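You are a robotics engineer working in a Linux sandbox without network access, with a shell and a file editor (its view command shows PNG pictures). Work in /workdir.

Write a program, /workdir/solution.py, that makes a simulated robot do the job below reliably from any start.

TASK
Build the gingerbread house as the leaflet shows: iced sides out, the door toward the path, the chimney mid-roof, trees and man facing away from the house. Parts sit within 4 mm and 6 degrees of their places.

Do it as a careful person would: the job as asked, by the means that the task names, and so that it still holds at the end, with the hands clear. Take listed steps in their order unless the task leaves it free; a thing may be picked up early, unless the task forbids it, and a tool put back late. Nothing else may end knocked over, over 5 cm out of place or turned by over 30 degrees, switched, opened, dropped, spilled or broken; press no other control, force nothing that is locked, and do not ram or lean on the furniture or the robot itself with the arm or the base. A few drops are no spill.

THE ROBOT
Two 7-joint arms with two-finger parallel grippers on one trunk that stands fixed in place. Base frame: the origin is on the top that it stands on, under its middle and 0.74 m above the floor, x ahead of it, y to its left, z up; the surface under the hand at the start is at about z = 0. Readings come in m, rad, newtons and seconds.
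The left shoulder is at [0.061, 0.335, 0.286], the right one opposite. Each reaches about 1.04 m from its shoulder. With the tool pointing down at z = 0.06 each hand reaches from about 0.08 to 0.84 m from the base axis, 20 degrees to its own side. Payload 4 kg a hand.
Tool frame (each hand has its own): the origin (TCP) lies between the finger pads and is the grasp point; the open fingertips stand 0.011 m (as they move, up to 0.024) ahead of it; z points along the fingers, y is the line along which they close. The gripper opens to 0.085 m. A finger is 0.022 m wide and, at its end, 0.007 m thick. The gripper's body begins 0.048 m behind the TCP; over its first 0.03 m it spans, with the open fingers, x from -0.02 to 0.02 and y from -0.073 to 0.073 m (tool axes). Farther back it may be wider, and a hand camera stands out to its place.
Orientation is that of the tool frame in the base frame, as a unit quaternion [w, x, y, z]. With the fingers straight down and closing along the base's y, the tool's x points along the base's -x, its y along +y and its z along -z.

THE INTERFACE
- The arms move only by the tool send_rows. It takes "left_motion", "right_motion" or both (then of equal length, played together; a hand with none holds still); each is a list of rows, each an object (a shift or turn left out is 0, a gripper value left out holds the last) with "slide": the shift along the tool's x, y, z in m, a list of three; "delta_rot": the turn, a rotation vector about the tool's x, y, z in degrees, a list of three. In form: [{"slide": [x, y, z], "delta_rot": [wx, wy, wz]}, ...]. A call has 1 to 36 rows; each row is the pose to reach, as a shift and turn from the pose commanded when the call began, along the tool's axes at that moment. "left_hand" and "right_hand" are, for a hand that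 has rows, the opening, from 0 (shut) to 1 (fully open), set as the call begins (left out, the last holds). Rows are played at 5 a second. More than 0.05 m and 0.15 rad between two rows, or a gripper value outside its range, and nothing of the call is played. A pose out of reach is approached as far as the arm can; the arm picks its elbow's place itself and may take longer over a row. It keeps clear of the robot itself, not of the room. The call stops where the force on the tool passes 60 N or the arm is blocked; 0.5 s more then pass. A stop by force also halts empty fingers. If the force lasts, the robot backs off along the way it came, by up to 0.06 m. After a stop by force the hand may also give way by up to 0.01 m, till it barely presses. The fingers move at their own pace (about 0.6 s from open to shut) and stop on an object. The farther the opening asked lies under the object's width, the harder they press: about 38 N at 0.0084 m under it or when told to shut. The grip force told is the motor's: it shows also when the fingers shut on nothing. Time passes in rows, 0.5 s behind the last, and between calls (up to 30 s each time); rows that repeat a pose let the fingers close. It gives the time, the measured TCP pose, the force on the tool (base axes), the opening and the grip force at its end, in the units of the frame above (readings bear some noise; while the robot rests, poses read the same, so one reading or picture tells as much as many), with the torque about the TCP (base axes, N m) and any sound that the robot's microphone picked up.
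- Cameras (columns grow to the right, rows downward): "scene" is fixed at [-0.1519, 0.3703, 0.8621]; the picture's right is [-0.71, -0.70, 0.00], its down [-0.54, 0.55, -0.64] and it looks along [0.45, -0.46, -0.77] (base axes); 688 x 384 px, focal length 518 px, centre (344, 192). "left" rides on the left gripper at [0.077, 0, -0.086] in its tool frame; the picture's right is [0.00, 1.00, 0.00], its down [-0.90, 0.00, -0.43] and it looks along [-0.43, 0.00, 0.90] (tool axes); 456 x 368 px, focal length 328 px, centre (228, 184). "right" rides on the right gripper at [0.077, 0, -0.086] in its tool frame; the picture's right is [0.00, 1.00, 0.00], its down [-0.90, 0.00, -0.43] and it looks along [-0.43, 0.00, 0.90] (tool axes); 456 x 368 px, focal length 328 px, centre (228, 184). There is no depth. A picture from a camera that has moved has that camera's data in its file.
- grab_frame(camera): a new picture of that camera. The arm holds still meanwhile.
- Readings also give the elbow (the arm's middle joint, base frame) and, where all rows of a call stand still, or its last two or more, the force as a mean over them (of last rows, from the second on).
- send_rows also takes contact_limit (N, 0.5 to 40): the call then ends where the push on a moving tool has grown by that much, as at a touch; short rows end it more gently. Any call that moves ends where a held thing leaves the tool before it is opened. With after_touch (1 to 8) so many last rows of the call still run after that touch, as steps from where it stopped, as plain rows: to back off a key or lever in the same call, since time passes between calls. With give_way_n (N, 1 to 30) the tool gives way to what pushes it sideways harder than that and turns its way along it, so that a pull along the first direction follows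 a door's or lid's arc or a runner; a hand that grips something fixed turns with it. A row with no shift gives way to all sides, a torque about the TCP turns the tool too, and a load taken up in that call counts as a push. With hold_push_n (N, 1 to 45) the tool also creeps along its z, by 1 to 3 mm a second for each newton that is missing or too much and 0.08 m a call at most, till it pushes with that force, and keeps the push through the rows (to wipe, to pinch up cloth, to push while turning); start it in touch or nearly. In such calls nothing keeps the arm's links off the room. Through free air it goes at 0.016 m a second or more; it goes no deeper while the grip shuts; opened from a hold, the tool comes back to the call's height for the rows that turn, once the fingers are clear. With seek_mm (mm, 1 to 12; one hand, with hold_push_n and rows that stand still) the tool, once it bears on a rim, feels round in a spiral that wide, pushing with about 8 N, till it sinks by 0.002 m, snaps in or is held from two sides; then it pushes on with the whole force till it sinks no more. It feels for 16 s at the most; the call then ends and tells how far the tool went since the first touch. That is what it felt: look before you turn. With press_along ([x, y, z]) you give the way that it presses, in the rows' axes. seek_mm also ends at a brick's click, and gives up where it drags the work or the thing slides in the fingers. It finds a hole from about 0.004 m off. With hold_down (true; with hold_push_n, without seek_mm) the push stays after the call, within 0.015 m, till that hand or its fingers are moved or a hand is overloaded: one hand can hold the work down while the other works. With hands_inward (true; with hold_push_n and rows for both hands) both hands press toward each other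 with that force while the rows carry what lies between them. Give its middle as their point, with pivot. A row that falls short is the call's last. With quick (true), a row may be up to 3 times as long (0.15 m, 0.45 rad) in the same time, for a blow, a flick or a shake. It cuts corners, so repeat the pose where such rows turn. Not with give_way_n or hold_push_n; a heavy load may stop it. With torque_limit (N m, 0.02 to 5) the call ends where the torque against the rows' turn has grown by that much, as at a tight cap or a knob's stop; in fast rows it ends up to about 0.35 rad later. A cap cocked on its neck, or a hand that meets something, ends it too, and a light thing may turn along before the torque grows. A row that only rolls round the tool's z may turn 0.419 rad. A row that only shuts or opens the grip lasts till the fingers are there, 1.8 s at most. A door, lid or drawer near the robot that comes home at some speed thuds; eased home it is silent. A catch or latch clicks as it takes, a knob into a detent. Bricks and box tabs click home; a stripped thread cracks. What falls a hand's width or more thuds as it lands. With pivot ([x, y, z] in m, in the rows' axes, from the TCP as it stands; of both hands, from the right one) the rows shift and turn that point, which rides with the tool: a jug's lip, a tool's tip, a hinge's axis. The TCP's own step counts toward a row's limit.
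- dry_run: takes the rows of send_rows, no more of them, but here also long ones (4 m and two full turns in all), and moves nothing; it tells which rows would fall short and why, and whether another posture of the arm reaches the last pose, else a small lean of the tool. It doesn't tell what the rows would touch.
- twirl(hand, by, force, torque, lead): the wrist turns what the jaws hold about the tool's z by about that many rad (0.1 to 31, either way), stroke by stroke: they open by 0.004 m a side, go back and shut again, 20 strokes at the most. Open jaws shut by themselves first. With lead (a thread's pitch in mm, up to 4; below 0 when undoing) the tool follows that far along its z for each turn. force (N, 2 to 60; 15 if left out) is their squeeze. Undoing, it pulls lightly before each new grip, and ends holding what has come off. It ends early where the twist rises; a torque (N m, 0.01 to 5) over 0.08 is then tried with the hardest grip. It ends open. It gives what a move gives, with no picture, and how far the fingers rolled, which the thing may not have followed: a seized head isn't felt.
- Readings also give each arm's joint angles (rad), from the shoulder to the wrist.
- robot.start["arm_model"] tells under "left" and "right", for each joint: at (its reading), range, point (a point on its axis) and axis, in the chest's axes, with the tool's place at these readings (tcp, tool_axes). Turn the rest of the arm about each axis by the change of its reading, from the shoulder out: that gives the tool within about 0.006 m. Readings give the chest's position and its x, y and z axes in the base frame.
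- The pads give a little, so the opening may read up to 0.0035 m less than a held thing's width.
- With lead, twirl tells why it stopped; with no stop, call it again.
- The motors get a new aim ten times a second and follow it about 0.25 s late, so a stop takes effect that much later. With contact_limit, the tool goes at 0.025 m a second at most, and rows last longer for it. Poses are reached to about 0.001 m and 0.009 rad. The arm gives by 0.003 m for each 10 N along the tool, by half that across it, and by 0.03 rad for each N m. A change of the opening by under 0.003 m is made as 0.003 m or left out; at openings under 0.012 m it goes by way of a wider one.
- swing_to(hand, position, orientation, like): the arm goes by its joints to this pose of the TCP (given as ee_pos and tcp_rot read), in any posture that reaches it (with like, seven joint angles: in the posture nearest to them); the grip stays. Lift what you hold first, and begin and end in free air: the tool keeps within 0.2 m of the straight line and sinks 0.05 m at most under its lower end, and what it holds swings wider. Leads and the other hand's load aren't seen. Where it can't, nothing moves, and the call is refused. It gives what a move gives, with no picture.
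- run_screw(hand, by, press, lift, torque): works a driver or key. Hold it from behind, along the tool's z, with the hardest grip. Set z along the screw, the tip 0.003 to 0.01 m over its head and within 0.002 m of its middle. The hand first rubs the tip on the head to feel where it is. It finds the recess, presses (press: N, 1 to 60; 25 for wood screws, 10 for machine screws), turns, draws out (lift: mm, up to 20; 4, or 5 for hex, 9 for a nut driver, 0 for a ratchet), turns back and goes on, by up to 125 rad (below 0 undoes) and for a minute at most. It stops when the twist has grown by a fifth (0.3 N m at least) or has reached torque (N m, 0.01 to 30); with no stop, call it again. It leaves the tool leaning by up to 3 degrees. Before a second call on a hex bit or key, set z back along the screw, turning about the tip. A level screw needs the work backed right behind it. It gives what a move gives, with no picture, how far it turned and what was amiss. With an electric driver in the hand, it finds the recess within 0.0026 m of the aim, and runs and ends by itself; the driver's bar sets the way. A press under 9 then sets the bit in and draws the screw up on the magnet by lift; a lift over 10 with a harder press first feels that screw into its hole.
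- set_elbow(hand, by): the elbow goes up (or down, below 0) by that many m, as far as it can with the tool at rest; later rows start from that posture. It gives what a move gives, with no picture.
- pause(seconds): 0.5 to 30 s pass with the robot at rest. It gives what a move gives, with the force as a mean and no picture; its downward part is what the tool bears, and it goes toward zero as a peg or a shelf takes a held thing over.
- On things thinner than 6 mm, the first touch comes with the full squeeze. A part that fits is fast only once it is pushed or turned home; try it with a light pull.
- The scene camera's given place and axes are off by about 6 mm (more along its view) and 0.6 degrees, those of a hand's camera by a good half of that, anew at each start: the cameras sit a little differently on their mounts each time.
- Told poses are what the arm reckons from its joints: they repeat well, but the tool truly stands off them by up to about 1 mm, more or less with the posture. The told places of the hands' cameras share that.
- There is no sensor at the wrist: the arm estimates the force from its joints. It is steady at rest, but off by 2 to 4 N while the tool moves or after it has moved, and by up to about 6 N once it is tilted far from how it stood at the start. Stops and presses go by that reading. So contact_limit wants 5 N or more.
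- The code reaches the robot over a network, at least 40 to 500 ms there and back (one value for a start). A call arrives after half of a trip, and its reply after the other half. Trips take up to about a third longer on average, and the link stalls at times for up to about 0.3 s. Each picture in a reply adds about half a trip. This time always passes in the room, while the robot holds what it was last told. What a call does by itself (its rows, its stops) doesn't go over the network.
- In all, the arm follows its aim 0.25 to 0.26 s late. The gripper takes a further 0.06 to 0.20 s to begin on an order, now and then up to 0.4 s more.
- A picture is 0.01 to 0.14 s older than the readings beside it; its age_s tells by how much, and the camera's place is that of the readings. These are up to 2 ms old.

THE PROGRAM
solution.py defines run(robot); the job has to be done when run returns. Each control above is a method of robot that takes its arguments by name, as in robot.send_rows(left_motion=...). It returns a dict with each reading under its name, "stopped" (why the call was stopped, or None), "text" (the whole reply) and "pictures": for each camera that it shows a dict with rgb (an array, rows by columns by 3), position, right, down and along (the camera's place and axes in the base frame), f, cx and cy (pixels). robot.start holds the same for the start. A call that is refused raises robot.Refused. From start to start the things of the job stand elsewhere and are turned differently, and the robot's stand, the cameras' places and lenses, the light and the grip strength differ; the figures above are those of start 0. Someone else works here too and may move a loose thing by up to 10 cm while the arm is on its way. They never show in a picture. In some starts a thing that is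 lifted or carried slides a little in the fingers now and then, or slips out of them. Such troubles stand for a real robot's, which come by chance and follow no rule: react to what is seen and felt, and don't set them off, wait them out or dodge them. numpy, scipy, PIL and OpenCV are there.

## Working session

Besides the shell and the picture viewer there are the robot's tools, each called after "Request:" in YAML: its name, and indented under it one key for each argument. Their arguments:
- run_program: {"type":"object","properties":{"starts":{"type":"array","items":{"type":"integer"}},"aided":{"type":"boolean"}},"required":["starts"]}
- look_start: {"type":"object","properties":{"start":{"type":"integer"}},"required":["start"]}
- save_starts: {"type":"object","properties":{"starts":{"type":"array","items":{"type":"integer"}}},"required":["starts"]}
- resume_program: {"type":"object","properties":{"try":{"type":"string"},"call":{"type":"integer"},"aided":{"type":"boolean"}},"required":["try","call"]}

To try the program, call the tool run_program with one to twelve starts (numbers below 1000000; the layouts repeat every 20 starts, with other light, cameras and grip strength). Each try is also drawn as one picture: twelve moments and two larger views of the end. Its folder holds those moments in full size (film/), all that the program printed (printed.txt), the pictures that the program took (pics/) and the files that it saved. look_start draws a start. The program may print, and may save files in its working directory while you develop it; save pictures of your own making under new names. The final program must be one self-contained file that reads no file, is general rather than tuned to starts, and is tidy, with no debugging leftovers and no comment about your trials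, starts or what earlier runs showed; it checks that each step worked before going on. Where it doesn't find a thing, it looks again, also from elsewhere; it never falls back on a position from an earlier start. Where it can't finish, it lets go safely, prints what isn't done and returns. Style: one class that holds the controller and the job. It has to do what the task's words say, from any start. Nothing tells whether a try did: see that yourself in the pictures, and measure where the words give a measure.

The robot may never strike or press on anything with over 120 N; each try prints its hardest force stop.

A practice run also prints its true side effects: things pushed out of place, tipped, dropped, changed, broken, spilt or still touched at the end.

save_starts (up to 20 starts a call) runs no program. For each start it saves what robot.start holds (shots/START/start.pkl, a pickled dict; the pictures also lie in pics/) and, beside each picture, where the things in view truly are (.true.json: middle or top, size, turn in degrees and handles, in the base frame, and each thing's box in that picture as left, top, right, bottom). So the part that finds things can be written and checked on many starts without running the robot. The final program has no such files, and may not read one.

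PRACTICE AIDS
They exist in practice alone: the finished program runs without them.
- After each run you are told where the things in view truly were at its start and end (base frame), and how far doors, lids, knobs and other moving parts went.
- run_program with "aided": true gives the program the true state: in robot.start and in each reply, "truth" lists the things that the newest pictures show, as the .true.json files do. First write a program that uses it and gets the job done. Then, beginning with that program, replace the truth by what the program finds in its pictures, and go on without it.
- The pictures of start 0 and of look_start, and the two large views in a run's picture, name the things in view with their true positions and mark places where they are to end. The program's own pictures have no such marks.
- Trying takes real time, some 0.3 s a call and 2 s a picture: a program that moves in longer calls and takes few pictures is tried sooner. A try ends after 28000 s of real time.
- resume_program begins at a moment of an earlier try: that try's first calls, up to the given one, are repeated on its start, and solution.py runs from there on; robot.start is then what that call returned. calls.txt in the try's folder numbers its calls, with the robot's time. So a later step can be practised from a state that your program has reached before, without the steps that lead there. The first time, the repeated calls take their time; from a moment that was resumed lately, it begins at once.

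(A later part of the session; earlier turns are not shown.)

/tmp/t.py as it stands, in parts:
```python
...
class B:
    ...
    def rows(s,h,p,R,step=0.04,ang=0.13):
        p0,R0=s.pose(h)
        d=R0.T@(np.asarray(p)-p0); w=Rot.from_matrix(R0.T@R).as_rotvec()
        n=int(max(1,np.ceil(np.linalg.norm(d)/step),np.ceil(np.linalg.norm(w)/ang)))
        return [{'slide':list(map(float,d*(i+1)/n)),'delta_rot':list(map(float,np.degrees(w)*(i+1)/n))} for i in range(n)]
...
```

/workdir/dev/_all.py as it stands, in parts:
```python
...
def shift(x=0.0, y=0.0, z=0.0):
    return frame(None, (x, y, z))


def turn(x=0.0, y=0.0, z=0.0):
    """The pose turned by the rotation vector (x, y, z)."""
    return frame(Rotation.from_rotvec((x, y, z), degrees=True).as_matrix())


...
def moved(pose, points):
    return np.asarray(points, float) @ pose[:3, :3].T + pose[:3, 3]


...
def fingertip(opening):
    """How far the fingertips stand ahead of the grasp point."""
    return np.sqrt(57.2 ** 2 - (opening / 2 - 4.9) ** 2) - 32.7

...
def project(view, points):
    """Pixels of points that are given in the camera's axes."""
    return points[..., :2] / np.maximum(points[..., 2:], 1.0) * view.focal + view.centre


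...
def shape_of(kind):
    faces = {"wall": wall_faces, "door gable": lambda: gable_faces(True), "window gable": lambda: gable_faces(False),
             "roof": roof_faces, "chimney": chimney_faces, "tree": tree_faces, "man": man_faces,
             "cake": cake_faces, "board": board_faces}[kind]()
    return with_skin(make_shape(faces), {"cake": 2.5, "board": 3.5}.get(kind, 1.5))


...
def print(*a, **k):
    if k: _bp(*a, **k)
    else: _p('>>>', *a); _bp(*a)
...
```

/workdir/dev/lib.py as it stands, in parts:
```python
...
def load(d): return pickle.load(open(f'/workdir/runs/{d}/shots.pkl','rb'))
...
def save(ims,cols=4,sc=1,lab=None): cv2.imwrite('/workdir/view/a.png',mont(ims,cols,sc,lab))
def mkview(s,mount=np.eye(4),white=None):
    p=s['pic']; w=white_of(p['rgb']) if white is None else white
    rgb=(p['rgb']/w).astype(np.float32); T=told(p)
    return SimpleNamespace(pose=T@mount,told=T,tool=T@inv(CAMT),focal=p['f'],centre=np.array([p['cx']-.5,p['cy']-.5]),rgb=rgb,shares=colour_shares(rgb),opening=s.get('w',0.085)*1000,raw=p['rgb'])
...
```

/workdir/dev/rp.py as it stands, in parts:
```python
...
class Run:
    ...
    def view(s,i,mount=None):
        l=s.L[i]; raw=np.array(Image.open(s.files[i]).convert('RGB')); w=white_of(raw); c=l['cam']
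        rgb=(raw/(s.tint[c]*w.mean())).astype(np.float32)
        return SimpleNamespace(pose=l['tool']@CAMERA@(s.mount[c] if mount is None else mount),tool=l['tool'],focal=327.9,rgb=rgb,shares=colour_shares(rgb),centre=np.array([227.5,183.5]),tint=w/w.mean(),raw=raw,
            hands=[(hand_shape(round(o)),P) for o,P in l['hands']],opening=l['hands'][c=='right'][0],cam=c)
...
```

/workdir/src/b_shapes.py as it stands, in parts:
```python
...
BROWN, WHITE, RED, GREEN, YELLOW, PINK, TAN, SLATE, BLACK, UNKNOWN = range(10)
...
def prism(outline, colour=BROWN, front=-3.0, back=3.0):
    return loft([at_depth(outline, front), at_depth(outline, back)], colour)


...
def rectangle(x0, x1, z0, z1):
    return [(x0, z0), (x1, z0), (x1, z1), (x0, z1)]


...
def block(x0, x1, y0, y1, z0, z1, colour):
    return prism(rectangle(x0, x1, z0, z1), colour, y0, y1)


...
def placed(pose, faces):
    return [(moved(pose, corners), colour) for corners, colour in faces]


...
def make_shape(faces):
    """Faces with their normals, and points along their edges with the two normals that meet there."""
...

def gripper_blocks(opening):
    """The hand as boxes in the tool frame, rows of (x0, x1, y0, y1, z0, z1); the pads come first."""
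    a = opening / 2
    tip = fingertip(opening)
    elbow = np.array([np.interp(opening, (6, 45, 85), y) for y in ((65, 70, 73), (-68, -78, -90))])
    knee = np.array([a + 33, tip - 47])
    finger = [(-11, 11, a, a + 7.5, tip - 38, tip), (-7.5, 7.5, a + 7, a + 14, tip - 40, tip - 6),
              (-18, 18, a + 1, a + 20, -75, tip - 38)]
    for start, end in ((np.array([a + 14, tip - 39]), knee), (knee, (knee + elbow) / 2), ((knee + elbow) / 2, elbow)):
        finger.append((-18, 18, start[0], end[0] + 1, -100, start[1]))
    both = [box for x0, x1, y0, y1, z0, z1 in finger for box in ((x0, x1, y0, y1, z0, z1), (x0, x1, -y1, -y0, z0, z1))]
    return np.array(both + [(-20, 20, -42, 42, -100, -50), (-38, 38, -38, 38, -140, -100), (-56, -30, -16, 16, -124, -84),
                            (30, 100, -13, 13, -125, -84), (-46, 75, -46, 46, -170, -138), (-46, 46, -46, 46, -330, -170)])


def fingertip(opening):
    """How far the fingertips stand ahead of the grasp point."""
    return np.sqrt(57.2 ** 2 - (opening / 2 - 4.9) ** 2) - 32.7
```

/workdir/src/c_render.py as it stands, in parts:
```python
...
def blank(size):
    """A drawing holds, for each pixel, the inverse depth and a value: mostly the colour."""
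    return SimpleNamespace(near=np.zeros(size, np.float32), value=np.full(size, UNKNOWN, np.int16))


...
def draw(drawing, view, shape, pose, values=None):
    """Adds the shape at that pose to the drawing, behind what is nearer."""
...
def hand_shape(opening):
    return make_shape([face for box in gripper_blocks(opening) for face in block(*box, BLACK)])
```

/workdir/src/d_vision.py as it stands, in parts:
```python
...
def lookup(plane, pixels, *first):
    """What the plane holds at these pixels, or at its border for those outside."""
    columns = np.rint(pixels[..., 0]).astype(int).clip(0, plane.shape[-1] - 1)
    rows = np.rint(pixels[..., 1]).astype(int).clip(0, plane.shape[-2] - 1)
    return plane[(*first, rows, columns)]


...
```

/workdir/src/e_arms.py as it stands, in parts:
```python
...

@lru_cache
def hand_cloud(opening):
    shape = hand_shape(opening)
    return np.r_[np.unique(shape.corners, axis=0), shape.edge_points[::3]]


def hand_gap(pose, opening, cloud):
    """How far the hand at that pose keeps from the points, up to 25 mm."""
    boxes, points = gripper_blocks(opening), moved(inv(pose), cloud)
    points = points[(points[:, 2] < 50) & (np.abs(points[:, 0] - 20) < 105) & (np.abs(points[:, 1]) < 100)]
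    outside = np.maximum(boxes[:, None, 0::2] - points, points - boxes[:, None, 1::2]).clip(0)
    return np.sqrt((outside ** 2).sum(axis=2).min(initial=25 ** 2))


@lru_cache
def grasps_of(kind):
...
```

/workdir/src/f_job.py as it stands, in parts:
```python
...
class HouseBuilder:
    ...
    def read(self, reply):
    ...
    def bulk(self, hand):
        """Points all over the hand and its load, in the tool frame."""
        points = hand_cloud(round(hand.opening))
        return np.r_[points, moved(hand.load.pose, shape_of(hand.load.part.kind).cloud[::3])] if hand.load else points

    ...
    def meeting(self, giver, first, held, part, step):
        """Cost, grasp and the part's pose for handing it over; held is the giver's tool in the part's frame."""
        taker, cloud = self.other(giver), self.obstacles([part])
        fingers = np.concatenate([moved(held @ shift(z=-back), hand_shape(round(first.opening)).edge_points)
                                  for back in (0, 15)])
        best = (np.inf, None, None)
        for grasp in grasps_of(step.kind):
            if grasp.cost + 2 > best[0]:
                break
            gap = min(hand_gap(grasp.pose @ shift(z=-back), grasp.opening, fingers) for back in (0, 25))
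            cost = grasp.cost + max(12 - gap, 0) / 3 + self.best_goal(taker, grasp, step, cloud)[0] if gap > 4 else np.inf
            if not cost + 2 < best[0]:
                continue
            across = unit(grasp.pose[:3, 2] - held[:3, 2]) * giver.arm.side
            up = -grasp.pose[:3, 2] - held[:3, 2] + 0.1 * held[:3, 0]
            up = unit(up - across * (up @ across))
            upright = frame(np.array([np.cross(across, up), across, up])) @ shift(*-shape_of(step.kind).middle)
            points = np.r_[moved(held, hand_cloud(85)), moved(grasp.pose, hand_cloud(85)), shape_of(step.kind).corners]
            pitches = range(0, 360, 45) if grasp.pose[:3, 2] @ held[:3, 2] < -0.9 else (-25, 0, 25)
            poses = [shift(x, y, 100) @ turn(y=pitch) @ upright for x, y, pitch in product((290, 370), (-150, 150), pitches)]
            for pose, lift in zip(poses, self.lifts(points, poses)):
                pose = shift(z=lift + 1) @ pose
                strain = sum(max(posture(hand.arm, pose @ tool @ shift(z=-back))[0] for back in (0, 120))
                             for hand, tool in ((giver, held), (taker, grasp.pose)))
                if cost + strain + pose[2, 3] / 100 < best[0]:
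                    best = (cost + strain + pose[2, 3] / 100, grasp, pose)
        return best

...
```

```bash
cd /workdir && cat > dev/t24.py <<'E'
from dev.rp import *
S=pickle.load(open('/tmp/held2.pkl','rb'))
K=dict(thr=1.5,cap=3.5,low=-.7,reg=.15,pen=4.,tol=1.3,sx=.4,sz=.5,st=.3,pen2=5,w=11,q=50)
for a in sys.argv[1:]:
    if '=' in a: exec('K["%s"]=%s'%tuple(a.split('=')))
def cross(a,b): return a[...,0]*b[...,1]-a[...,1]*b[...,0]
def slide(view,plane,kind,hold,tip,first):
    outline=shape_of(kind).faces[0][0]*(1,0,1); flat=outline[:,::2]; sides=np.roll(flat,-1,axis=0)-flat
    bend=1-(sides*np.roll(sides,1,axis=0)).sum(axis=1)/norm(sides,axis=1)/np.roll(norm(sides,axis=1),1)
    pads=view.tool@shift(z=tip-12)
    plane=np.where(view.rgb[...,0]<.17,0,plane)
    ends=project(view,moved(inv(view.pose)@view.tool,[(0,0,-10),(40,0,60)])); rows=np.arange(368)
    line=np.c_[ends[0,0]+(rows-ends[0,1])*(ends[1,0]-ends[0,0])/(ends[1,1]-ends[0,1]),rows]
    brown=np.r_[0,lookup(cv2.blur(plane,(5,1)),line).cumsum()]
    grey=np.sqrt(lookup(cv2.blur(view.rgb.mean(axis=2),(K['w'],1)),line)+.02)
    from scipy.ndimage import gaussian_filter1d as gf
    from scipy.signal import find_peaks
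    sharp=np.abs(gf(grey,1,order=1)-gf(grey,4,order=1)); noise=np.percentile(sharp,K['q'])*1.5
    pk=find_peaks(sharp)[0]; a,b,c=sharp[pk-1],sharp[pk],sharp[pk+1]; at=pk+(c-a)/(2*(2*b-a-c)); st=K['cap']*np.tanh((b/noise-K['thr'])/K['cap'])
    fine=np.arange(0,368,.25); e=(st[:,None]-.5*((fine-at[:,None])/K['tol'])**2).max(axis=0).clip(K['low'])
    def rate(slips):
        P=np.tile(np.eye(4),(len(slips),1,1)); P[:,:3,:3]=Rotation.from_rotvec(slips[:,2:]*(0,1,0),degrees=True).as_matrix(); P[:,0,3]=slips[:,0];P[:,2,3]=slips[:,1]
        P=pads@P@inv(pads)@view.tool@hold; seen=inv(view.pose)@P
        r=project(view,outline@seen[:,:3,:3].transpose(0,2,1)+seen[:,None,:3,3])[...,1]
        eye=inv(seen)[:,:3:2,3]; ray=flat-eye[:,None]
        den=cross(ray[:,:,None],sides)+1e-9; t=cross(ray,sides)[:,None]/den; u=cross(ray[:,None],ray[:,:,None])/den
        vis=~((t<.999)&(t>0)&(u>1e-4)&(u<1-1e-4)).any(axis=2)&(r>2)&(r<365)
        front=cross(ray,sides)>0; corner=(bend>.08)|(front!=np.roll(front,1,axis=1))
        sc=(np.interp(r,fine,e)*(vis&corner)).sum(axis=1)
        sc+=K['reg']*(np.interp(r.max(axis=1)+.5,np.arange(369),brown)-np.interp(r.min(axis=1)+.5,np.arange(369),brown))
        x,z,a=np.abs(slips.T)
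        if first: return sc-.5*(x/1.5)**2-.5*(z/1.5)**2-.5*(a/1)**2,P
        return sc-np.minimum(.5*(x/K['sx'])**2+.5*(a/K['st'])**2,K['pen2']+a/3+x)-np.minimum(.5*(z/K['sz'])**2,K['pen']+z/15),P
    if first: g=np.array(list(product(np.arange(-4,4.1,.25),np.arange(-4,4.1,.5),np.arange(-3,3.1,.5))),float)
    else: g=np.array(list(product((-2,-1,-.5,0,.5,1,2),np.arange(-15,30,.5),(0,-.5,.5,-1,1,-2,2,-3,3,-4,4,-6,6,-8,8,-10,10))),float)
    sc,P=rate(g); return inv(view.tool)@P[sc.argmax()],g[sc.argmax()]
rng=np.random.default_rng(0); res={}; t0=time.time()
for x,g,pose,tool,rgb,plane,w in S:
    if x['kind']=='chimney' or (x['run'][-2:]=='33' and x['i']>121): continue
    if 'k' in K and x['kind']!=K['k']: continue
    v=SimpleNamespace(pose=pose,tool=tool,rgb=np.pad(rgb.astype(np.float32),((0,0),(178,178),(0,0)),mode='reflect'),focal=327.9,centre=np.array([227.5,183.5]))
    plane=np.pad(plane.astype(np.float32),((0,0),(178,178))); mid=shape_of(x['kind']).middle*(1,0,1)
    if x['by']=='pick':
        A0,s=slide(v,plane,x['kind'],inv(g.pose),fingertip(g.width),True); d0=x['dev']; A=A0
        if 'f' in sys.argv: print('first',x['run'][-2:],x['i'],x['kind'],s)
        continue
    for mode in ('slid','still'):
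        hold=shift(z=0 if mode=='still' else -rng.uniform(4,22))@A
        P,s=slide(v,plane,x['kind'],hold,fingertip(g.width),False); err=moved(P,mid)-moved(A0,mid)-(x['dev']-d0)
        res.setdefault((x['kind'],mode),[]).append(err)
        if 'v' in sys.argv and (abs(err[2])>3.5 or mode=='still' and norm(s)>1): print(mode,x['run'][-2:],x['i'],x['kind'],s,err,x['dev'],x['tilt'])
    A=P
for k,e in sorted(res.items()):
    e=np.array(e); print(k,len(e),'mean',e.mean(0),'z pct',np.percentile(abs(e[:,2]),[50,75,90,100]),'n>3.5',(abs(e[:,2])>3.5).sum())
print(time.time()-t0)
E
python -m dev.t24 v f
```

```text
first 31 14 wall [1.25 1.   1.5 ]
slid 31 17 wall [-0.5  0.  -2. ] [-2.69 -0.17 -4.04] [ 1.11 -0.62 -1.33] 0
first 31 21 wall [-1.   0.5  0.5]
still 31 27 wall [-0.5 -0.5  0. ] [-0.65 -2.21  3.65] [-1.07  0.99 -4.77] 0
first 31 31 door gable [-0.25  0.    0.  ]
first 31 38 window gable [0.75 0.   1.5 ]
first 31 82 tree [-1.25  1.5  -0.5 ]
still 31 85 tree [-1.  -0.5  0. ] [0.03 1.02 0.76] [-1.28 -1.34 -0.5 ] 0
still 31 89 tree [ 0.  -2.5  0. ] [ 1.39  0.65 -1.46] [-2.64 -0.96 -1.28] 0
first 31 153 man [-0.25  0.   -0.5 ]
slid 31 154 man [-0.5  0.   0. ] [ -0.15   0.33 -15.75] [-0.06  0.63 -1.1 ] 0
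slid 31 156 man [0.5 0.5 0. ] [  0.46  -0.02 -14.47] [ 0.33  0.98 -0.89] 0
slid 31 159 man [0. 9. 0.] [  1.14  -0.18 -11.95] [-0.35  1.15 -1.99] 0
still 31 159 man [-0.5 -1.   0. ] [ 0.64 -0.18 -0.3 ] [-0.35  1.15 -1.99] 0
first 32 19 wall [-0.75  0.    0.  ]
first 32 26 wall [0.5 0.  0. ]
slid 32 31 wall [-0.5  0.   8. ] [-1.62  1.03 -8.92] [ 1.82  0.72 -0.97] 0
first 32 35 door gable [-0.5 -0.5  0. ]
first 32 42 window gable [-0.5  0.   0. ]
first 32 75 tree [-0.5 -1.   0. ]
first 33 14 wall [-0.5  0.5  0.5]
first 33 21 wall [-0.25  1.    1.  ]
first 33 28 door gable [0.  0.5 0. ]
first 33 35 window gable [0. 0. 1.]
first 33 63 tree [-0.75  0.5   0.  ]
first 33 78 tree [ 0.25 -0.5   0.5 ]
first 33 85 man [ 0.25 -0.5   0.  ]
first 33 99 man [-0.75 -1.    1.  ]
first 33 114 man [ 1.25 -1.5   0.5 ]
first 34 24 wall [-0.5  0.  -0.5]
slid 34 27 wall [ 0. 24.  0.] [-1.34 -0.71  7.47] [ 2.48 -0.28 -1.91] 4
still 34 27 wall [0. 6. 0.] [-1.34 -0.71  7.62] [ 2.48 -0.28 -1.91] 4
first 34 31 wall [ 0.75 -0.5   0.5 ]
slid 34 32 wall [0.5 0.5 0. ] [ -0.05   1.92 -10.77] [ 1.45 -0.2  -1.08] 0
slid 34 33 wall [1.  0.5 4. ] [ -0.51   2.42 -17.1 ] [ 1.67 -0.7  -0.54] 1
slid 34 34 wall [-0.5  0.   0. ] [ -0.79   2.3  -17.19] [ 1.19 -0.58 -0.5 ] 1
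slid 34 35 wall [0. 0. 0.] [ -0.23   1.73 -21.37] [ 1.13 -0.01 -0.29] 0
slid 34 36 wall [0. 0. 0.] [-0.12  2.24 -5.78] [ 1.02 -0.52 -1.17] 4
still 34 36 wall [  0.  -13.5   0. ] [ -0.12   2.24 -13.21] [ 1.02 -0.52 -1.17] 4
slid 34 37 wall [0.5 9.  0. ] [  0.32   1.64 -20.5 ] [ 1.08  0.08 -2.01] 2
still 34 37 wall [ 0.  -0.5  0. ] [ -0.18   1.64 -12.88] [ 1.08  0.08 -2.01] 2
slid 34 38 wall [0. 8. 0.] [ -0.32   2.47 -25.95] [ 1.21 -0.74 -1.62] 3
still 34 38 wall [0.5 0.5 0. ] [  0.18   2.47 -12.76] [ 1.21 -0.74 -1.62] 3
slid 34 39 wall [ 0.5 12.5  0. ] [  1.04   2.1  -22.33] [ 0.86 -0.37 -0.98] 0
still 34 39 wall [0. 0. 0.] [  0.54   2.1  -13.4 ] [ 0.86 -0.37 -0.98] 0
slid 34 40 wall [  0.5 -10.    0. ] [  1.46   2.04 -26.94] [ 0.43 -0.32 -1.71] 1
still 34 40 wall [  0. -14.   0.] [  0.96   2.04 -26.68] [ 0.43 -0.32 -1.71] 1
slid 34 41 wall [ 0.5 19.5  0. ] [  0.57   2.1  -27.29] [ 1.33 -0.38 -1.14] 2
still 34 41 wall [ 0.5 -0.5  0. ] [  0.57   2.1  -27.74] [ 1.33 -0.38 -1.14] 2
slid 34 42 wall [ 0.5 20.5 -0.5] [  1.51   2.61 -28.3 ] [ 1.27 -0.89 -1.73] 1
still 34 42 wall [0.5 0.  0. ] [  1.13   2.61 -27.16] [ 1.27 -0.89 -1.73] 1
slid 34 43 wall [ 0. 21.  0.] [  0.93   2.2  -27.9 ] [ 1.47 -0.47 -1.22] 1
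still 34 43 wall [0. 0. 0.] [  0.93   2.2  -27.67] [ 1.47 -0.47 -1.22] 1
slid 34 44 wall [0.  6.5 0. ] [  1.66   2.26 -26.81] [ 0.74 -0.54 -2.25] 0
still 34 44 wall [-0.5  0.   0. ] [  1.16   2.26 -26.63] [ 0.74 -0.54 -2.25] 0
first 34 48 door gable [-0.25  0.5  -1.  ]
first 34 55 window gable [-0.75  0.    0.5 ]
first 34 76 tree [-0.25 -0.5  -0.5 ]
first 34 100 tree [-0.25  0.    0.  ]
first 34 147 tree [ 0.  -0.5  0. ]
first 34 171 tree [ 0.5 -0.5  0.5]
first 34 202 tree [-1.5  0.5 -0.5]
first 34 227 tree [-1.   0.  -0.5]
first 34 252 tree [-0.75  0.5  -1.  ]
first 38 14 wall [-0.25 -0.5   0.  ]
first 38 21 wall [-1.   1.  -0.5]
slid 38 24 wall [ 0.  -0.5  0. ] [ -0.01   0.45 -10.05] [ 0.09 -0.42  0.76] 1
slid 38 26 wall [0. 0. 0.] [ -0.11   0.17 -20.1 ] [ 0.18 -0.15  0.12] 0
first 38 30 door gable [0.25 0.   0.  ]
first 38 44 window gable [-0.75  0.5   0.  ]
first 38 73 tree [1.  0.5 0. ]
first 38 80 tree [ 0. -1.  2.]
first 38 87 man [ 0.25 -1.    0.  ]
first 42 24 wall [0.5 0.5 1. ]
slid 42 26 wall [ 0.   0.5 -0.5] [ 0.37  0.57 -5.09] [ 0.87  0.3  -0.19] 0
first 42 31 wall [-0.5  1.   0.5]
still 42 33 wall [0. 5. 0.] [0.71 0.02 1.25] [0.29 0.47 3.52] 1
first 42 41 door gable [-1.  -0.5  0.5]
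first 42 48 window gable [-0.5  1.5  0.5]
still 42 49 window gable [0.  9.5 0. ] [ 1.48 -0.77  1.35] [-0.34  1.3  10.83] 1
first 42 69 tree [ 2.25 -0.5   0.5 ]
slid 42 72 tree [0. 8. 0.] [ 0.07 -0.2  -4.16] [ 0.92  0.06 -0.34] 1
first 42 76 tree [-0.75  0.5  -1.  ]
first 42 84 man [-0.25  0.5  -0.5 ]
slid 42 87 man [0. 3. 0.] [-0.94 -0.92 -8.63] [-0.33  0.91 -1.28] 0
slid 42 90 man [ 0.  -0.5  0. ] [-1.32 -1.86 -7.79] [-0.45  1.85 -2.11] 1
('door gable', 'slid') 25 mean [ 0.22 -0.02  0.32] z pct [0.64 0.83 1.98 3.19] n>3.5 0
('door gable', 'still') 25 mean [ 0.21 -0.02  0.38] z pct [0.4  0.61 0.75 0.86] n>3.5 0
('man', 'slid') 26 mean [-0.1  -0.45 -1.95] z pct [ 0.87  1.44 10.29 15.75] n>3.5 5
('man', 'still') 26 mean [-0.22 -0.45  0.63] z pct [0.64 1.06 1.42 2.4 ] n>3.5 0
('tree', 'slid') 51 mean [-0.17 -0.09 -0.18] z pct [0.5  0.8  1.33 4.16] n>3.5 1
('tree', 'still') 51 mean [-0.16 -0.09  0.01] z pct [0.48 0.8  0.94 1.79] n>3.5 0
('wall', 'slid') 56 mean [-0.22  0.34 -5.46] z pct [ 1.62  9.2  24.14 28.3 ] n>3.5 19
('wall', 'still') 56 mean [-0.33  0.34 -2.65] z pct [ 0.78  2.35 13.31 27.74] n>3.5 11
('window gable', 'slid') 18 mean [ 0.62 -0.38 -0.6 ] z pct [0.99 1.12 1.8  2.29] n>3.5 0
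('window gable', 'still') 18 mean [ 0.62 -0.38 -0.12] z pct [0.53 1.2  1.47 1.65] n>3.5 0
29.413214206695557
```

```bash
cd /workdir && cat > dev/t25.py <<'E'
from dev.rp import *
from scipy.ndimage import gaussian_filter1d as gf
S=pickle.load(open('/tmp/held2.pkl','rb'))
K=dict(thr=1.5,cap=3.5,low=-.7,reg=.15,pen=4.,tol=1.4,sx=.4,sz=.5,st=.3,pen2=5,w=11,q=50,kw=.08,sw=1.)
for a in sys.argv[1:]:
    if '=' in a: exec('K["%s"]=%s'%tuple(a.split('=')))
def slide(view,plane,kind,hold,tip,thick,first):
    outline=shape_of(kind).faces[0][0]*(1,0,1); sides=np.roll(outline,-1,axis=0)-outline; sides/=norm(sides,axis=1,keepdims=True)
    pads=view.tool@shift(z=tip-12)
    plane=np.where(view.rgb[...,0]<.17,0,plane)
    ends=project(view,moved(inv(view.pose)@view.tool,[(0,0,-10),(40,0,60)])); rows=np.arange(368,dtype=np.float32)
    line=np.c_[ends[0,0]+(rows-ends[0,1])*(ends[1,0]-ends[0,0])/(ends[1,1]-ends[0,1]),rows]
    brown=lookup(cv2.blur(plane,(5,1)),line)
    band=cv2.remap(view.rgb,(line[:,None]+np.arange(-80,81)[:,None]*(.25,0)).astype(np.float32),None,cv2.INTER_CUBIC)
    grey=np.sqrt(band[:,60:101].mean(axis=(1,2))+.02)
    warm=gf(gf(band@(1,1,-2),1.5,axis=0),3,axis=1,order=1)
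    width=(warm[:,90:].argmin(axis=1)+90-warm[:,:70].argmax(axis=1))/4; clear=np.minimum(-warm[:,90:].min(axis=1),warm[:,:70].max(axis=1))>.004
    sharp=np.abs(gf(grey,1,order=1)-gf(grey,4,order=1)); noise=np.percentile(sharp,K['q'])*1.5
    pk=np.flatnonzero((sharp[1:-1]>sharp[2:])&(sharp[1:-1]>=sharp[:-2]))+1; a,b,c=sharp[pk-1],sharp[pk],sharp[pk+1]; at=pk+(c-a)/(2*(2*b-a-c)); st=K['cap']*np.tanh((b/noise-K['thr'])/K['cap'])
    e=(st[:,None]-.5*((rows[:-1]+.5-at[:,None])/K['tol'])**2).max(axis=0).clip(K['low'])
    def rate(slips):
        P=np.tile(np.eye(4),(len(slips),1,1)); P[:,:3,:3]=Rotation.from_rotvec(slips[:,2:]*(0,1,0),degrees=True).as_matrix(); P[:,0,3]=slips[:,0];P[:,2,3]=slips[:,1]
        P=pads@P@inv(pads)@view.tool@hold; seen=inv(view.pose)@P
        pts=outline@seen[:,:3,:3].transpose(0,2,1)+seen[:,None,:3,3]
        r=project(view,pts)[...,1].astype(np.float32); q=(1/pts[...,2]).astype(np.float32)
        near=np.zeros((len(slips),368),np.float32); face=np.zeros(near.shape,int)
        for i in range(-1,len(outline)-1):
            share=(rows-r[:,i,None])/(r[:,i+1]-r[:,i]+1e-6)[:,None]
            d=(q[:,i,None]+share*(q[:,i+1]-q[:,i])[:,None])*((share>=0)&(share<=1))
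            face[d>near]=i; near=np.maximum(near,d)
        corner=((sides@sides.T)[face[:,1:],face[:,:-1]]<.92)|(np.abs(np.diff(near,axis=1))>.03*near[:,1:])
        sc=corner@e+K['reg']*((near>0)@brown)
        fitw=[(K['kw']*(np.exp(-.5*((width-t*view.focal*near)/K['sw'])**2)-.2)*(near>0))@clear for t in thick]
        sc=sc+np.max(fitw,axis=0); T=np.array(thick)[np.argmax(fitw,axis=0)]
        x,z,a=np.abs(slips.T)
        if first: return sc-.5*(x/1.5)**2-.5*(z/1.5)**2-.5*(a/1)**2,P,T
        return sc-np.minimum(.5*(x/K['sx'])**2+.5*(a/K['st'])**2,K['pen2']+a/3+x)-np.minimum(.5*(z/K['sz'])**2,K['pen']+z/15),P,T
    if first: g=np.array(list(product(np.arange(-3,3.1,.33),np.arange(-2,2.1,.5),np.arange(-2,2.1,.5))),float)
    else: g=np.array(list(product((-1,-.5,0,.5,1),np.arange(-15,30,.5),(0,-1,1,-2,2,-3,3,-4.5,4.5,-6,6))),float)
    sc,P,T=rate(g); i=sc.argmax(); return inv(view.tool)@P[i],g[i],T[i]
rng=np.random.default_rng(0); res={}; t0=time.time()
for x,g,pose,tool,rgb,plane,w in S:
    if x['kind']=='chimney' or (x['run'][-2:]=='33' and x['i']>121): continue
    if 'k' in K and x['kind'] not in K['k']: continue
    v=SimpleNamespace(pose=pose,tool=tool,rgb=np.pad(rgb.astype(np.float32),((0,0),(178,178),(0,0)),mode='reflect'),focal=327.9,centre=np.array([227.5,183.5]))
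    plane=np.pad(plane.astype(np.float32),((0,0),(178,178))); mid=shape_of(x['kind']).middle*(1,0,1)
    if x['by']=='pick':
        A0,s,T=slide(v,plane,x['kind'],inv(g.pose),fingertip(g.width),np.arange(5.2,6.6,.1),True); d0=x['dev']; A=A0
        if 'f' in sys.argv: print('first',x['run'][-2:],x['i'],x['kind'],s,'%.1f %.1f'%(T,w))
        continue
    for mode in ('slid','still'):
        hold=shift(z=0 if mode=='still' else -rng.uniform(4,22))@A0
        P,s,_=slide(v,plane,x['kind'],hold,fingertip(g.width),[T],False); err=moved(P,mid)-moved(A0,mid)-(x['dev']-d0)
        res.setdefault((x['kind'],mode),[]).append(err)
        if 'v' in sys.argv and (abs(err[2])>3.5 or mode=='still' and norm(s)>1.2): print(mode,x['run'][-2:],x['i'],x['kind'],s,err,x['dev'],x['tilt'])
for k,e in sorted(res.items()):
    e=np.array(e); print(k,len(e),'z pct',np.percentile(abs(e[:,2]),[50,75,90,100]),'n>3.5',(abs(e[:,2])>3.5).sum())
print(time.time()-t0)
E
python -m dev.t25 v f 'k=("wall","man")'
```

```text
first 31 14 wall [ 0.3 -1.5  0. ] 5.5 5.6
slid 31 17 wall [ 1.  25.5 -6. ] [-0.39 -0.17 21.47] [ 1.11 -0.62 -1.33] 0
first 31 21 wall [-0.36 -1.    0.5 ] 5.6 5.6
slid 31 25 wall [ 1.  29.5 -6. ] [ 1.7  -1.07 16.68] [-1.35 -0.15 -2.74] 1
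slid 31 27 wall [ 1. 27. -6.] [ 1.31 -2.21 17.34] [-1.07  0.99 -4.77] 0
still 31 27 wall [ 0.5 26.  -6. ] [-0.63 -2.21 30.05] [-1.07  0.99 -4.77] 0
first 31 153 man [-0.36  0.    0.5 ] 6.0 6.0
slid 31 158 man [0.5 0.  0. ] [ 1.34 -0.68 -4.28] [-0.55  1.65 -1.11] 0
first 32 19 wall [-1.02  0.   -0.5 ] 5.7 5.5
slid 32 20 wall [ 1.  29.  -4.5] [ 0.11 -1.21 22.31] [ 1.03  0.25 -1.36] 0
first 32 26 wall [0.63 0.   0.  ] 5.6 5.5
slid 32 27 wall [-1.  0.  6.] [-2.6   1.35 -8.64] [ 2.16  0.4  -1.04] 0
still 32 27 wall [  0.5 -11.5   6. ] [ -0.12   1.35 -10.79] [ 2.16  0.4  -1.04] 0
slid 32 28 wall [1.  0.5 6. ] [ -0.92   1.94 -11.11] [ 2.25 -0.18 -0.27] 0
slid 32 29 wall [ 0. -6.  6.] [ -1.47   1.85 -10.64] [ 2.54 -0.1  -0.18] 0
slid 32 30 wall [ 0.5 -5.   6. ] [ -1.15   1.85 -11.35] [ 2.53 -0.1  -0.18] 0
slid 32 31 wall [-1.   7.5  6. ] [-2.95  1.03 -7.85] [ 1.82  0.72 -0.97] 0
still 32 31 wall [ -1. -10.   6.] [-1.27  1.03 -9.37] [ 1.82  0.72 -0.97] 0
first 33 14 wall [-1.68  0.5  -1.  ] 5.9 5.6
first 33 21 wall [0.63 1.5  0.5 ] 5.8 5.9
first 33 85 man [ 0.3 -0.5 -0.5] 5.8 5.6
first 33 99 man [-1.68 -0.5  -0.5 ] 5.6 5.6
first 33 114 man [ 0.96 -1.   -1.  ] 5.4 5.6
still 33 116 man [0.  0.5 4.5] [ 2.33 -0.07  0.53] [-1.64  0.15  1.38] 3
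slid 33 118 man [0.5 0.  0. ] [  0.92  -0.07 -16.85] [-1.64  0.15  1.38] 3
first 34 24 wall [-0.69  1.    0.  ] 5.9 5.6
slid 34 27 wall [ 1.  29.5 -6. ] [-0.22 -0.71 20.64] [ 2.48 -0.28 -1.91] 4
still 34 27 wall [ 0.5  0.5 -3. ] [-1.59 -0.71  2.07] [ 2.48 -0.28 -1.91] 4
first 34 31 wall [-0.03  0.5   0.5 ] 5.7 5.6
slid 34 36 wall [-0.5  7.   0. ] [-0.62  2.24 -3.76] [ 1.02 -0.52 -1.17] 4
still 34 36 wall [-0.5 -0.5  2. ] [-0.35  2.24 -0.22] [ 1.02 -0.52 -1.17] 4
still 34 37 wall [-1.  0.  3.] [-0.78  1.64  1.11] [ 1.08  0.08 -2.01] 2
first 38 14 wall [-0.36  0.    0.  ] 5.8 5.5
first 38 21 wall [-0.69  0.5  -0.5 ] 5.7 5.5
first 38 87 man [-0.36 -0.5   0.5 ] 5.9 6.1
first 42 24 wall [0.3 0.  0.5] 5.7 5.9
slid 42 25 wall [ 1. 27. -6.] [ 1.74  0.9  17.97] [ 1.13 -0.03 -0.79] 1
still 42 25 wall [ 1.  22.5 -6. ] [ 0.76  0.9  22.79] [ 1.13 -0.03 -0.79] 1
slid 42 26 wall [ 1.  23.5 -6. ] [2.71 0.57 7.18] [ 0.87  0.3  -0.19] 0
first 42 31 wall [-0.36  0.5   0.5 ] 5.9 5.9
still 42 33 wall [-0.5  6.5  0. ] [0.21 0.02 2.25] [0.29 0.47 3.52] 1
still 42 34 wall [0. 4. 0.] [0.66 0.75 1.14] [ 0.34 -0.26  2.13] 0
still 42 35 wall [-0.5  5.5  0. ] [-0.22  0.4   2.94] [0.72 0.08 1.83] 1
still 42 36 wall [-0.5  5.5  0. ] [-0.31  0.44  2.11] [0.81 0.05 2.66] 1
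still 42 37 wall [-0.5  4.5  0. ] [ 0.05 -0.28  2.14] [0.45 0.77 1.63] 0
first 42 84 man [-0.36  0.5   0.  ] 5.7 5.9
slid 42 87 man [0.5 1.  0. ] [-0.44 -0.92 -9.59] [-0.33  0.91 -1.28] 0
('man', 'slid') 26 z pct [ 0.85  1.85  3.59 16.85] n>3.5 3
('man', 'still') 26 z pct [0.35 0.9  1.15 1.9 ] n>3.5 0
('wall', 'slid') 56 z pct [ 1.34  2.76 14.02 22.31] n>3.5 13
('wall', 'still') 56 z pct [ 0.63  1.15  2.29 30.05] n>3.5 4
23.700085401535034
```

```bash
cd /workdir && python - <<'E'
s=open('dev/t25.py').read()
s=s.replace("        if first: return sc","        if len(slips)<3: return near*view.focal*thick[0],corner,corner@e,K['reg']*((near>0)@brown),fitw\n        if first: return sc")
s=s.replace("    sc,P,T=rate(g); i=sc.argmax();","""    sc,P,T=rate(g); i=sc.argmax()
    if SHOW:
        W,C,*parts=rate(np.array([(0,0,0),g[i]])); print(g[i],parts)
        im=np.full((736,360,3),255,np.uint8); im[:,:100]=cv2.resize((255*(band[...,::-1].clip(0,1))**.55).astype(np.uint8),(100,736))
        for r in range(367):
            cv2.line(im,(120,2*r+1),(120+int(e[r]*15),2*r+1),(0,0,0))
            cv2.circle(im,(150+int(width[r]*6),2*r),1,(0,0,0) if clear[r] else (200,200,200))
            for k,col in enumerate(((0,170,0),(0,0,255))):
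                cv2.circle(im,(150+int(W[k,r]*6),2*r),0,col)
                if C[k,r]: cv2.line(im,(100+25*k,2*r+1),(125+25*k,2*r+1),col)
        OUT.append(im)
    pass;""")
s=s[:s.index('rng=np.random')]+'''
OUT=[]
for x,g,pose,tool,rgb,plane,w in S:
    key=x['run'][-2:]+'/%d'%x['i']
    if key not in sys.argv: continue
    v=SimpleNamespace(pose=pose,tool=tool,rgb=np.pad(rgb.astype(np.float32),((0,0),(178,178),(0,0)),mode='reflect'),focal=327.9,centre=np.array([227.5,183.5]))
    plane=np.pad(plane.astype(np.float32),((0,0),(178,178))); SHOW=x['by']!='pick'
    if x['by']=='pick': A0,s,T=slide(v,plane,x['kind'],inv(g.pose),fingertip(g.width),np.arange(5.2,6.6,.1),True)
    else: slide(v,plane,x['kind'],A0,fingertip(g.width),[T],False)
cv2.imwrite('view/a.png',np.hstack(OUT))
'''
open('dev/t26.py','w').write(s)
E
python -m dev.t26 42/24 42/25 32/26 32/27 31/21 31/27 34/24 34/27 42/84 42/87
```

```text
[ 0.5 26.  -6. ] [array([ 0.94, 38.28]), array([38.18, 35.86], dtype=float32), [array([ 9.61, -2.97])]]
[  0.5 -11.5   6. ] [array([20.46, 51.49]), array([36.99, 36.04], dtype=float32), [array([12.71, -4.01])]]
[ 0.5  0.5 -3. ] [array([ 0.76, 13.51]), array([35.3 , 35.18], dtype=float32), [array([11.8 , 13.19])]]
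[ 1.  22.5 -6. ] [array([ 9.61, 35.72]), array([27.4, 26.8], dtype=float32), [array([ 5.34, -3.72])]]
[0. 0. 0.] [array([17.64, 17.64]), array([8.4, 8.4], dtype=float32), [array([3.48, 3.48])]]
```

View /workdir/view/a.png

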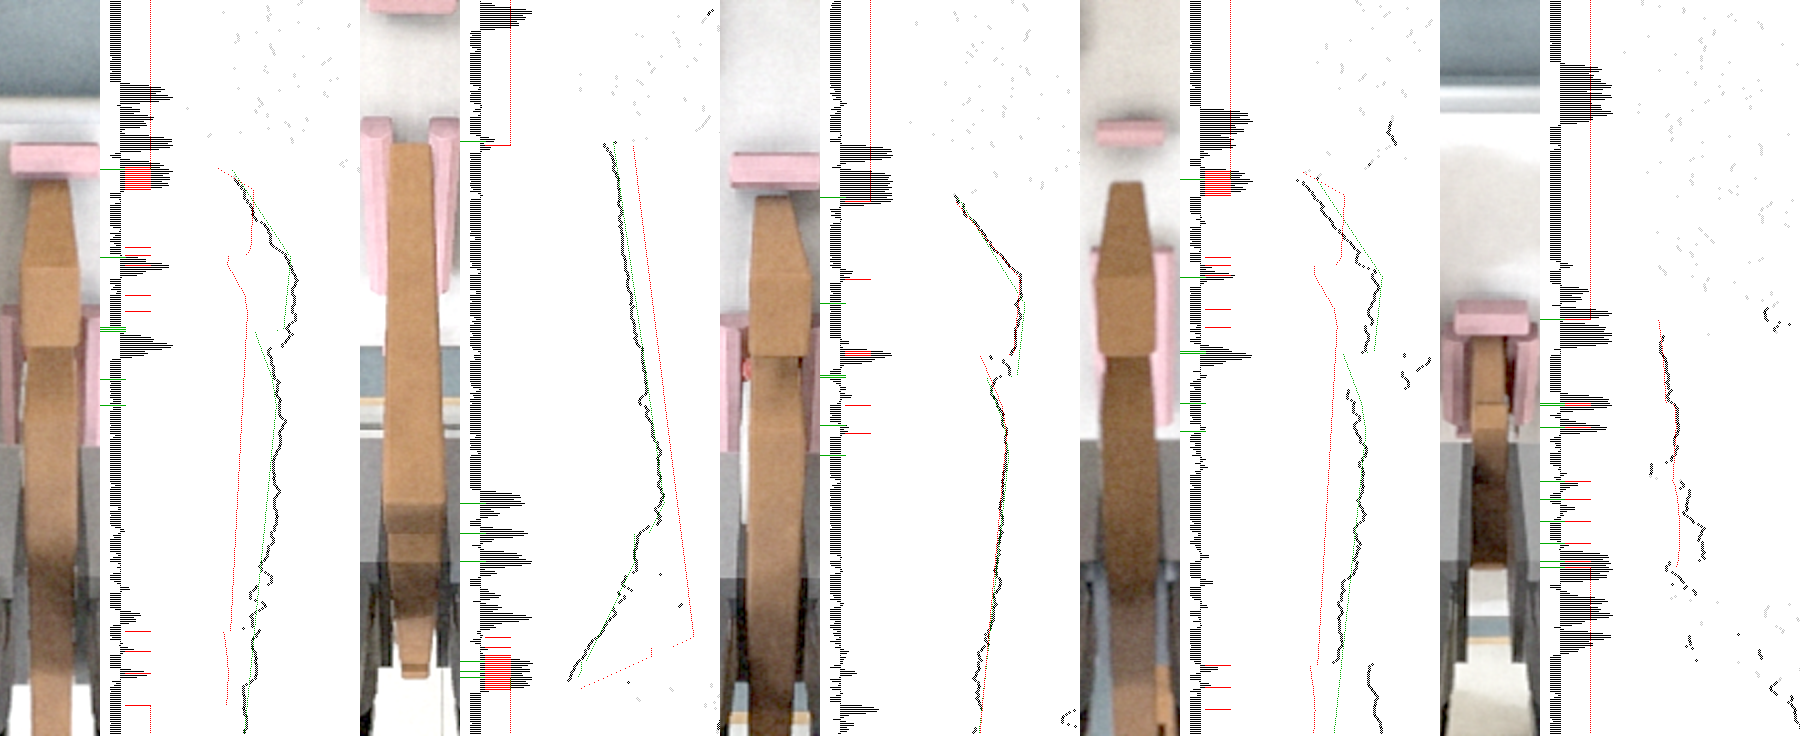

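```bash
cd /workdir && python - <<'E'
s=open('dev/t25.py').read()
s=s.replace("corner=((sides@sides.T)[face[:,1:],face[:,:-1]]<.92)|(np.abs(np.diff(near,axis=1))>.03*near[:,1:])",
"corner=(face[:,1:]!=face[:,:-1])&(((sides@sides.T)[face[:,1:],face[:,:-1]]<.92)|(np.abs(np.diff(near,axis=1))>.03*near[:,1:])); corner[:,1:]&=~corner[:,:-1]")
s=s.replace("face=np.zeros(near.shape,int)","face=np.full(near.shape,-2)").replace("face[d>near]=i;","face[d>near]=i%len(outline);")
s=s.replace("sharp=np.abs(gf(grey,1,order=1)-gf(grey,4,order=1)); noise=np.percentile(sharp,K['q'])*1.5","sharp=np.abs(gf(grey,1,order=1))-np.abs(gf(grey,4,order=1)); noise=np.percentile(abs(sharp),K['q'])*1.5")
s=s.replace("kw=.08","kw=.12")
open('dev/t25.py','w').write(s)
E
(python -m dev.t25 v  > /tmp/o1 &  python -m dev.t25 kw=.25 sw=1.3 > /tmp/o2; wait); cat /tmp/o1 /tmp/o2
```

```text
still 31 27 wall [-0.5 -3.5  0. ] [-0.15 -2.21  0.65] [-1.07  0.99 -4.77] 0
slid 31 85 tree [-0.5  0.   0. ] [  0.53   1.02 -12.48] [-1.28 -1.34 -0.5 ] 0
still 31 85 tree [-0.5 -2.   0. ] [ 0.53  1.02 -0.74] [-1.28 -1.34 -0.5 ] 0
still 31 87 tree [-1. -1.  0.] [-0.03  0.52  0.14] [-1.22 -0.83 -0.38] 1
still 31 88 tree [-0.5 -2.   0. ] [ 0.42  0.62 -0.52] [-1.17 -0.93 -0.72] 1
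slid 31 89 tree [ 0.  -0.5  0. ] [ 2.39  0.65 -4.7 ] [-2.64 -0.96 -1.28] 0
still 31 89 tree [-0.5 -5.   0. ] [ 1.89  0.65 -2.96] [-2.64 -0.96 -1.28] 0
slid 33 121 man [0. 0. 0.] [  0.98  -0.66 -17.41] [-2.2   0.74  1.29] 5
still 34 27 wall [-1.   0.5 -4.5] [-3.13 -0.71  2.21] [ 2.48 -0.28 -1.91] 4
still 34 36 wall [-0.5  0.5  3. ] [-0.27  2.24  0.78] [ 1.02 -0.52 -1.17] 4
still 34 37 wall [-1.  0.  3.] [-0.83  1.64  1.11] [ 1.08  0.08 -2.01] 2
still 42 27 wall [0. 0. 2.] [0.89 1.34 0.75] [ 0.45 -0.47 -1.26] 0
still 42 33 wall [0. 6. 0.] [0.71 0.02 1.75] [0.29 0.47 3.52] 1
still 42 34 wall [-0.5  5.5  0. ] [0.16 0.75 2.64] [ 0.34 -0.26  2.13] 0
still 42 35 wall [0.  4.5 0. ] [0.28 0.4  1.94] [0.72 0.08 1.83] 1
still 42 36 wall [-0.5  5.   0. ] [-0.31  0.44  1.61] [0.81 0.05 2.66] 1
still 42 37 wall [-0.5  5.5  0. ] [ 0.05 -0.28  3.14] [0.45 0.77 1.63] 0
still 42 49 window gable [-0.5 10.   0. ] [ 0.98 -0.77  1.85] [-0.34  1.3  10.83] 1
still 42 50 window gable [ 0. 10.  0.] [ 2.34 -0.8   1.93] [-1.2   1.33 10.76] 0
still 42 51 window gable [0.  8.5 0. ] [ 2.59 -1.19  0.65] [-1.45  1.72 10.54] 0
('door gable', 'slid') 25 z pct [0.71 0.88 1.21 1.78] n>3.5 0
('door gable', 'still') 25 z pct [0.37 0.66 0.84 1.26] n>3.5 0
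('man', 'slid') 26 z pct [ 0.44  0.84  1.29 17.41] n>3.5 1
('man', 'still') 26 z pct [0.33 0.6  1.08 1.9 ] n>3.5 0
('tree', 'slid') 51 z pct [ 0.52  0.88  1.86 12.48] n>3.5 2
('tree', 'still') 51 z pct [0.47 0.77 1.   2.96] n>3.5 0
('wall', 'slid') 56 z pct [1.18 1.76 2.59 3.42] n>3.5 0
('wall', 'still') 56 z pct [0.67 1.25 1.74 3.14] n>3.5 0
('window gable', 'slid') 18 z pct [0.6  0.89 1.49 2.07] n>3.5 0
('window gable', 'still') 18 z pct [0.35 0.68 1.2  1.93] n>3.5 0
104.35579776763916
('door gable', 'slid') 25 z pct [0.61 0.86 1.1  1.28] n>3.5 0
('door gable', 'still') 25 z pct [0.37 0.66 0.84 1.11] n>3.5 0
('man', 'slid') 26 z pct [ 0.44  0.84  1.29 17.41] n>3.5 1
('man', 'still') 26 z pct [0.33 0.6  1.08 1.9 ] n>3.5 0
('tree', 'slid') 51 z pct [0.59 0.96 1.86 5.83] n>3.5 3
('tree', 'still') 51 z pct [0.44 0.74 0.94 3.74] n>3.5 1
('wall', 'slid') 56 z pct [1.11 1.75 2.85 4.87] n>3.5 2
('wall', 'still') 56 z pct [0.66 1.25 2.29 4.94] n>3.5 5
('window gable', 'slid') 18 z pct [0.6  0.89 1.49 2.07] n>3.5 0
('window gable', 'still') 18 z pct [0.35 0.68 1.2  1.93] n>3.5 0
103.31755709648132
```

```bash
cd /workdir && python - <<'E'
s=open('src/b_shapes.py').read()
i=s.index('def gripper_blocks'); j=s.index('def fingertip')
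s=s[:i]+'''def hand_solids(opening):
    """The hand in the tool frame as convex solids, each a list of faces."""
    a, tip = opening / 2, fingertip(opening)
    y, z = (np.interp(opening, (6, 20, 45, 85), each) for each in ((55, 58, 61, 62), (-64, -67.5, -75, -87)))
    finger = [(11, rectangle(a, a + 7.5, tip - 38, tip)),
              (7.5, [(a + 7, tip - 40), (a + 15, tip - 40), (a + 13.5, tip - 9), (a + 7, tip - 5)]),
              (19, [(7, -80), (21, -80), (a + 15, tip - 46), (a + 13, tip - 38), (a + 1, tip - 38)]),
              (14, [(a + 7, tip - 52), (a + 31, tip - 58), (a + 32.5, tip - 48), (a + 28, tip - 43.5), (a + 7, tip - 37)]),
              (14, [(28, -92), (y + 3, z - 8), (y + 8, z + 1), (a + 32.5, tip - 48), (a + 20, tip - 52)])]
    body = [(-20, 20, -42, 42, -100, -50), (-38, 38, -38, 38, -140, -100), (-56, -30, -16, 16, -124, -84),
            (30, 100, -13, 13, -125, -84), (-46, 75, -46, 46, -170, -138), (-46, 46, -46, 46, -330, -170)]
    return ([placed(turn(z=side), prism(outline, BLACK, -half, half)) for half, outline in finger for side in (90, -90)]
            + [block(*box, BLACK) for box in body])


'''+s[j:]
open('src/b_shapes.py','w').write(s)
s=open('src/c_render.py').read()
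s=s.replace('''    return make_shape([face for box in gripper_blocks(opening) for face in block(*box, BLACK)])''',
'''    solids = hand_solids(opening)
    shape = make_shape([face for solid in solids for face in solid])
    shape.solids = np.cumsum([0] + [len(solid) for solid in solids[:-1]])
    shape.cloud = np.r_[np.unique(shape.corners, axis=0), shape.edge_points[::3]]
    return shape''')
open('src/c_render.py','w').write(s)
s=open('src/e_arms.py').read()
i=s.index('@lru_cache\ndef hand_cloud'); j=s.index('@lru_cache\ndef grasps_of')
s=s[:i]+'''def hand_gap(pose, opening, cloud):
    """How far the hand at that pose keeps from the points at least, up to 25 mm; below 0 where they are inside it."""
    shape, points = hand_shape(round(opening)), moved(inv(pose), cloud)
    points = points[(points[:, 2] < 50) & (np.abs(points[:, 0] - 20) < 105) & (np.abs(points[:, 1]) < 100)]
    heights = shape.normals @ points.T - (shape.normals * shape.corners[shape.first[:-1]]).sum(axis=1)[:, None]
    return np.maximum.reduceat(heights, shape.solids).min(initial=25)


'''+s[j:]
open('src/e_arms.py','w').write(s)
s=open('src/f_job.py').read()
s=s.replace('hand_cloud(round(hand.opening))','hand_shape(round(hand.opening)).cloud').replace('hand_cloud(85)','hand_shape(85).cloud')
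open('src/f_job.py','w').write(s)
E
cat > dev/t19.py <<'E'
from dev.rp import *
out=[]
S=load('015_start0')
for i in (2,4):
    s=S[i]; v=mkview(s); P=s['other'].copy(); P[:3,3]*=1000
    im=cv2.resize((255*(v.raw[...,::-1]/255)**.45).astype(np.uint8),None,fx=2,fy=2,interpolation=cv2.INTER_CUBIC)
    sh=hand_shape(6 if i==2 else 23); d=draw(blank((368,456)),v,sh,P); m=cv2.resize(np.uint8(d.near>0),None,fx=2,fy=2,interpolation=cv2.INTER_NEAREST)
    im[cv2.morphologyEx(m,cv2.MORPH_GRADIENT,np.ones((2,2)))>0]=(0,255,0)
    out.append(im)
save(out,2)
for o in (6,20,43,85):
    sh=hand_shape(o); print([ round(float(hand_gap(np.eye(4),o,np.concatenate([c for c,_ in sol]).mean(0)[None])),1) for sol in hand_solids(o)],
      [round(float(max((np.concatenate([c for c,_ in sol])@n-n@c[0]).max() for (c,_),n in zip(sol,make_shape(sol).normals))),1) for sol in hand_solids(o)])
E
python -m dev.t19
```

```text
[-3.7, -3.7, -3.6, -3.6, -5.8, -5.8, -6.1, -6.1, -13.4, -13.4, -20.0, -20.0, -13.0, -13.0, -16.0, -46.0] [0.0, 0.0, 0.0, 0.0, 0.0, 0.0, 0.0, 0.0, 0.0, 0.0, 0.0, 0.0, 0.0, 0.0, 0.0, 0.0]
[-3.8, -3.8, -3.6, -3.6, -6.2, -6.2, -6.1, -6.1, -13.4, -13.4, -20.0, -20.0, -13.0, -13.0, -16.0, -46.0] [0.0, 0.0, 0.0, 0.0, 0.0, 0.0, 0.0, 0.0, 0.0, 0.0, 0.0, 0.0, 0.0, 0.0, 0.0, 0.0]
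[-3.7, -3.8, -3.6, -3.6, -6.6, -6.6, -6.1, -6.1, -13.0, -13.0, -20.0, -20.0, -13.0, -13.0, -16.0, -46.0] [0.0, 0.0, 0.0, 0.0, 0.0, 0.0, 0.0, 0.0, 0.0, 0.0, 0.0, 0.0, 0.0, 0.0, 0.0, 0.0]
[-3.8, -3.8, -3.6, -3.6, -6.7, -6.7, -6.1, -6.1, -11.4, -11.4, -20.0, -20.0, -13.0, -13.0, -16.0, -46.0] [0.0, 0.0, 0.0, 0.0, 0.0, 0.0, 0.0, 0.0, 0.0, 0.0, 0.0, 0.0, 0.0, 0.0, 0.0, 0.0]
```

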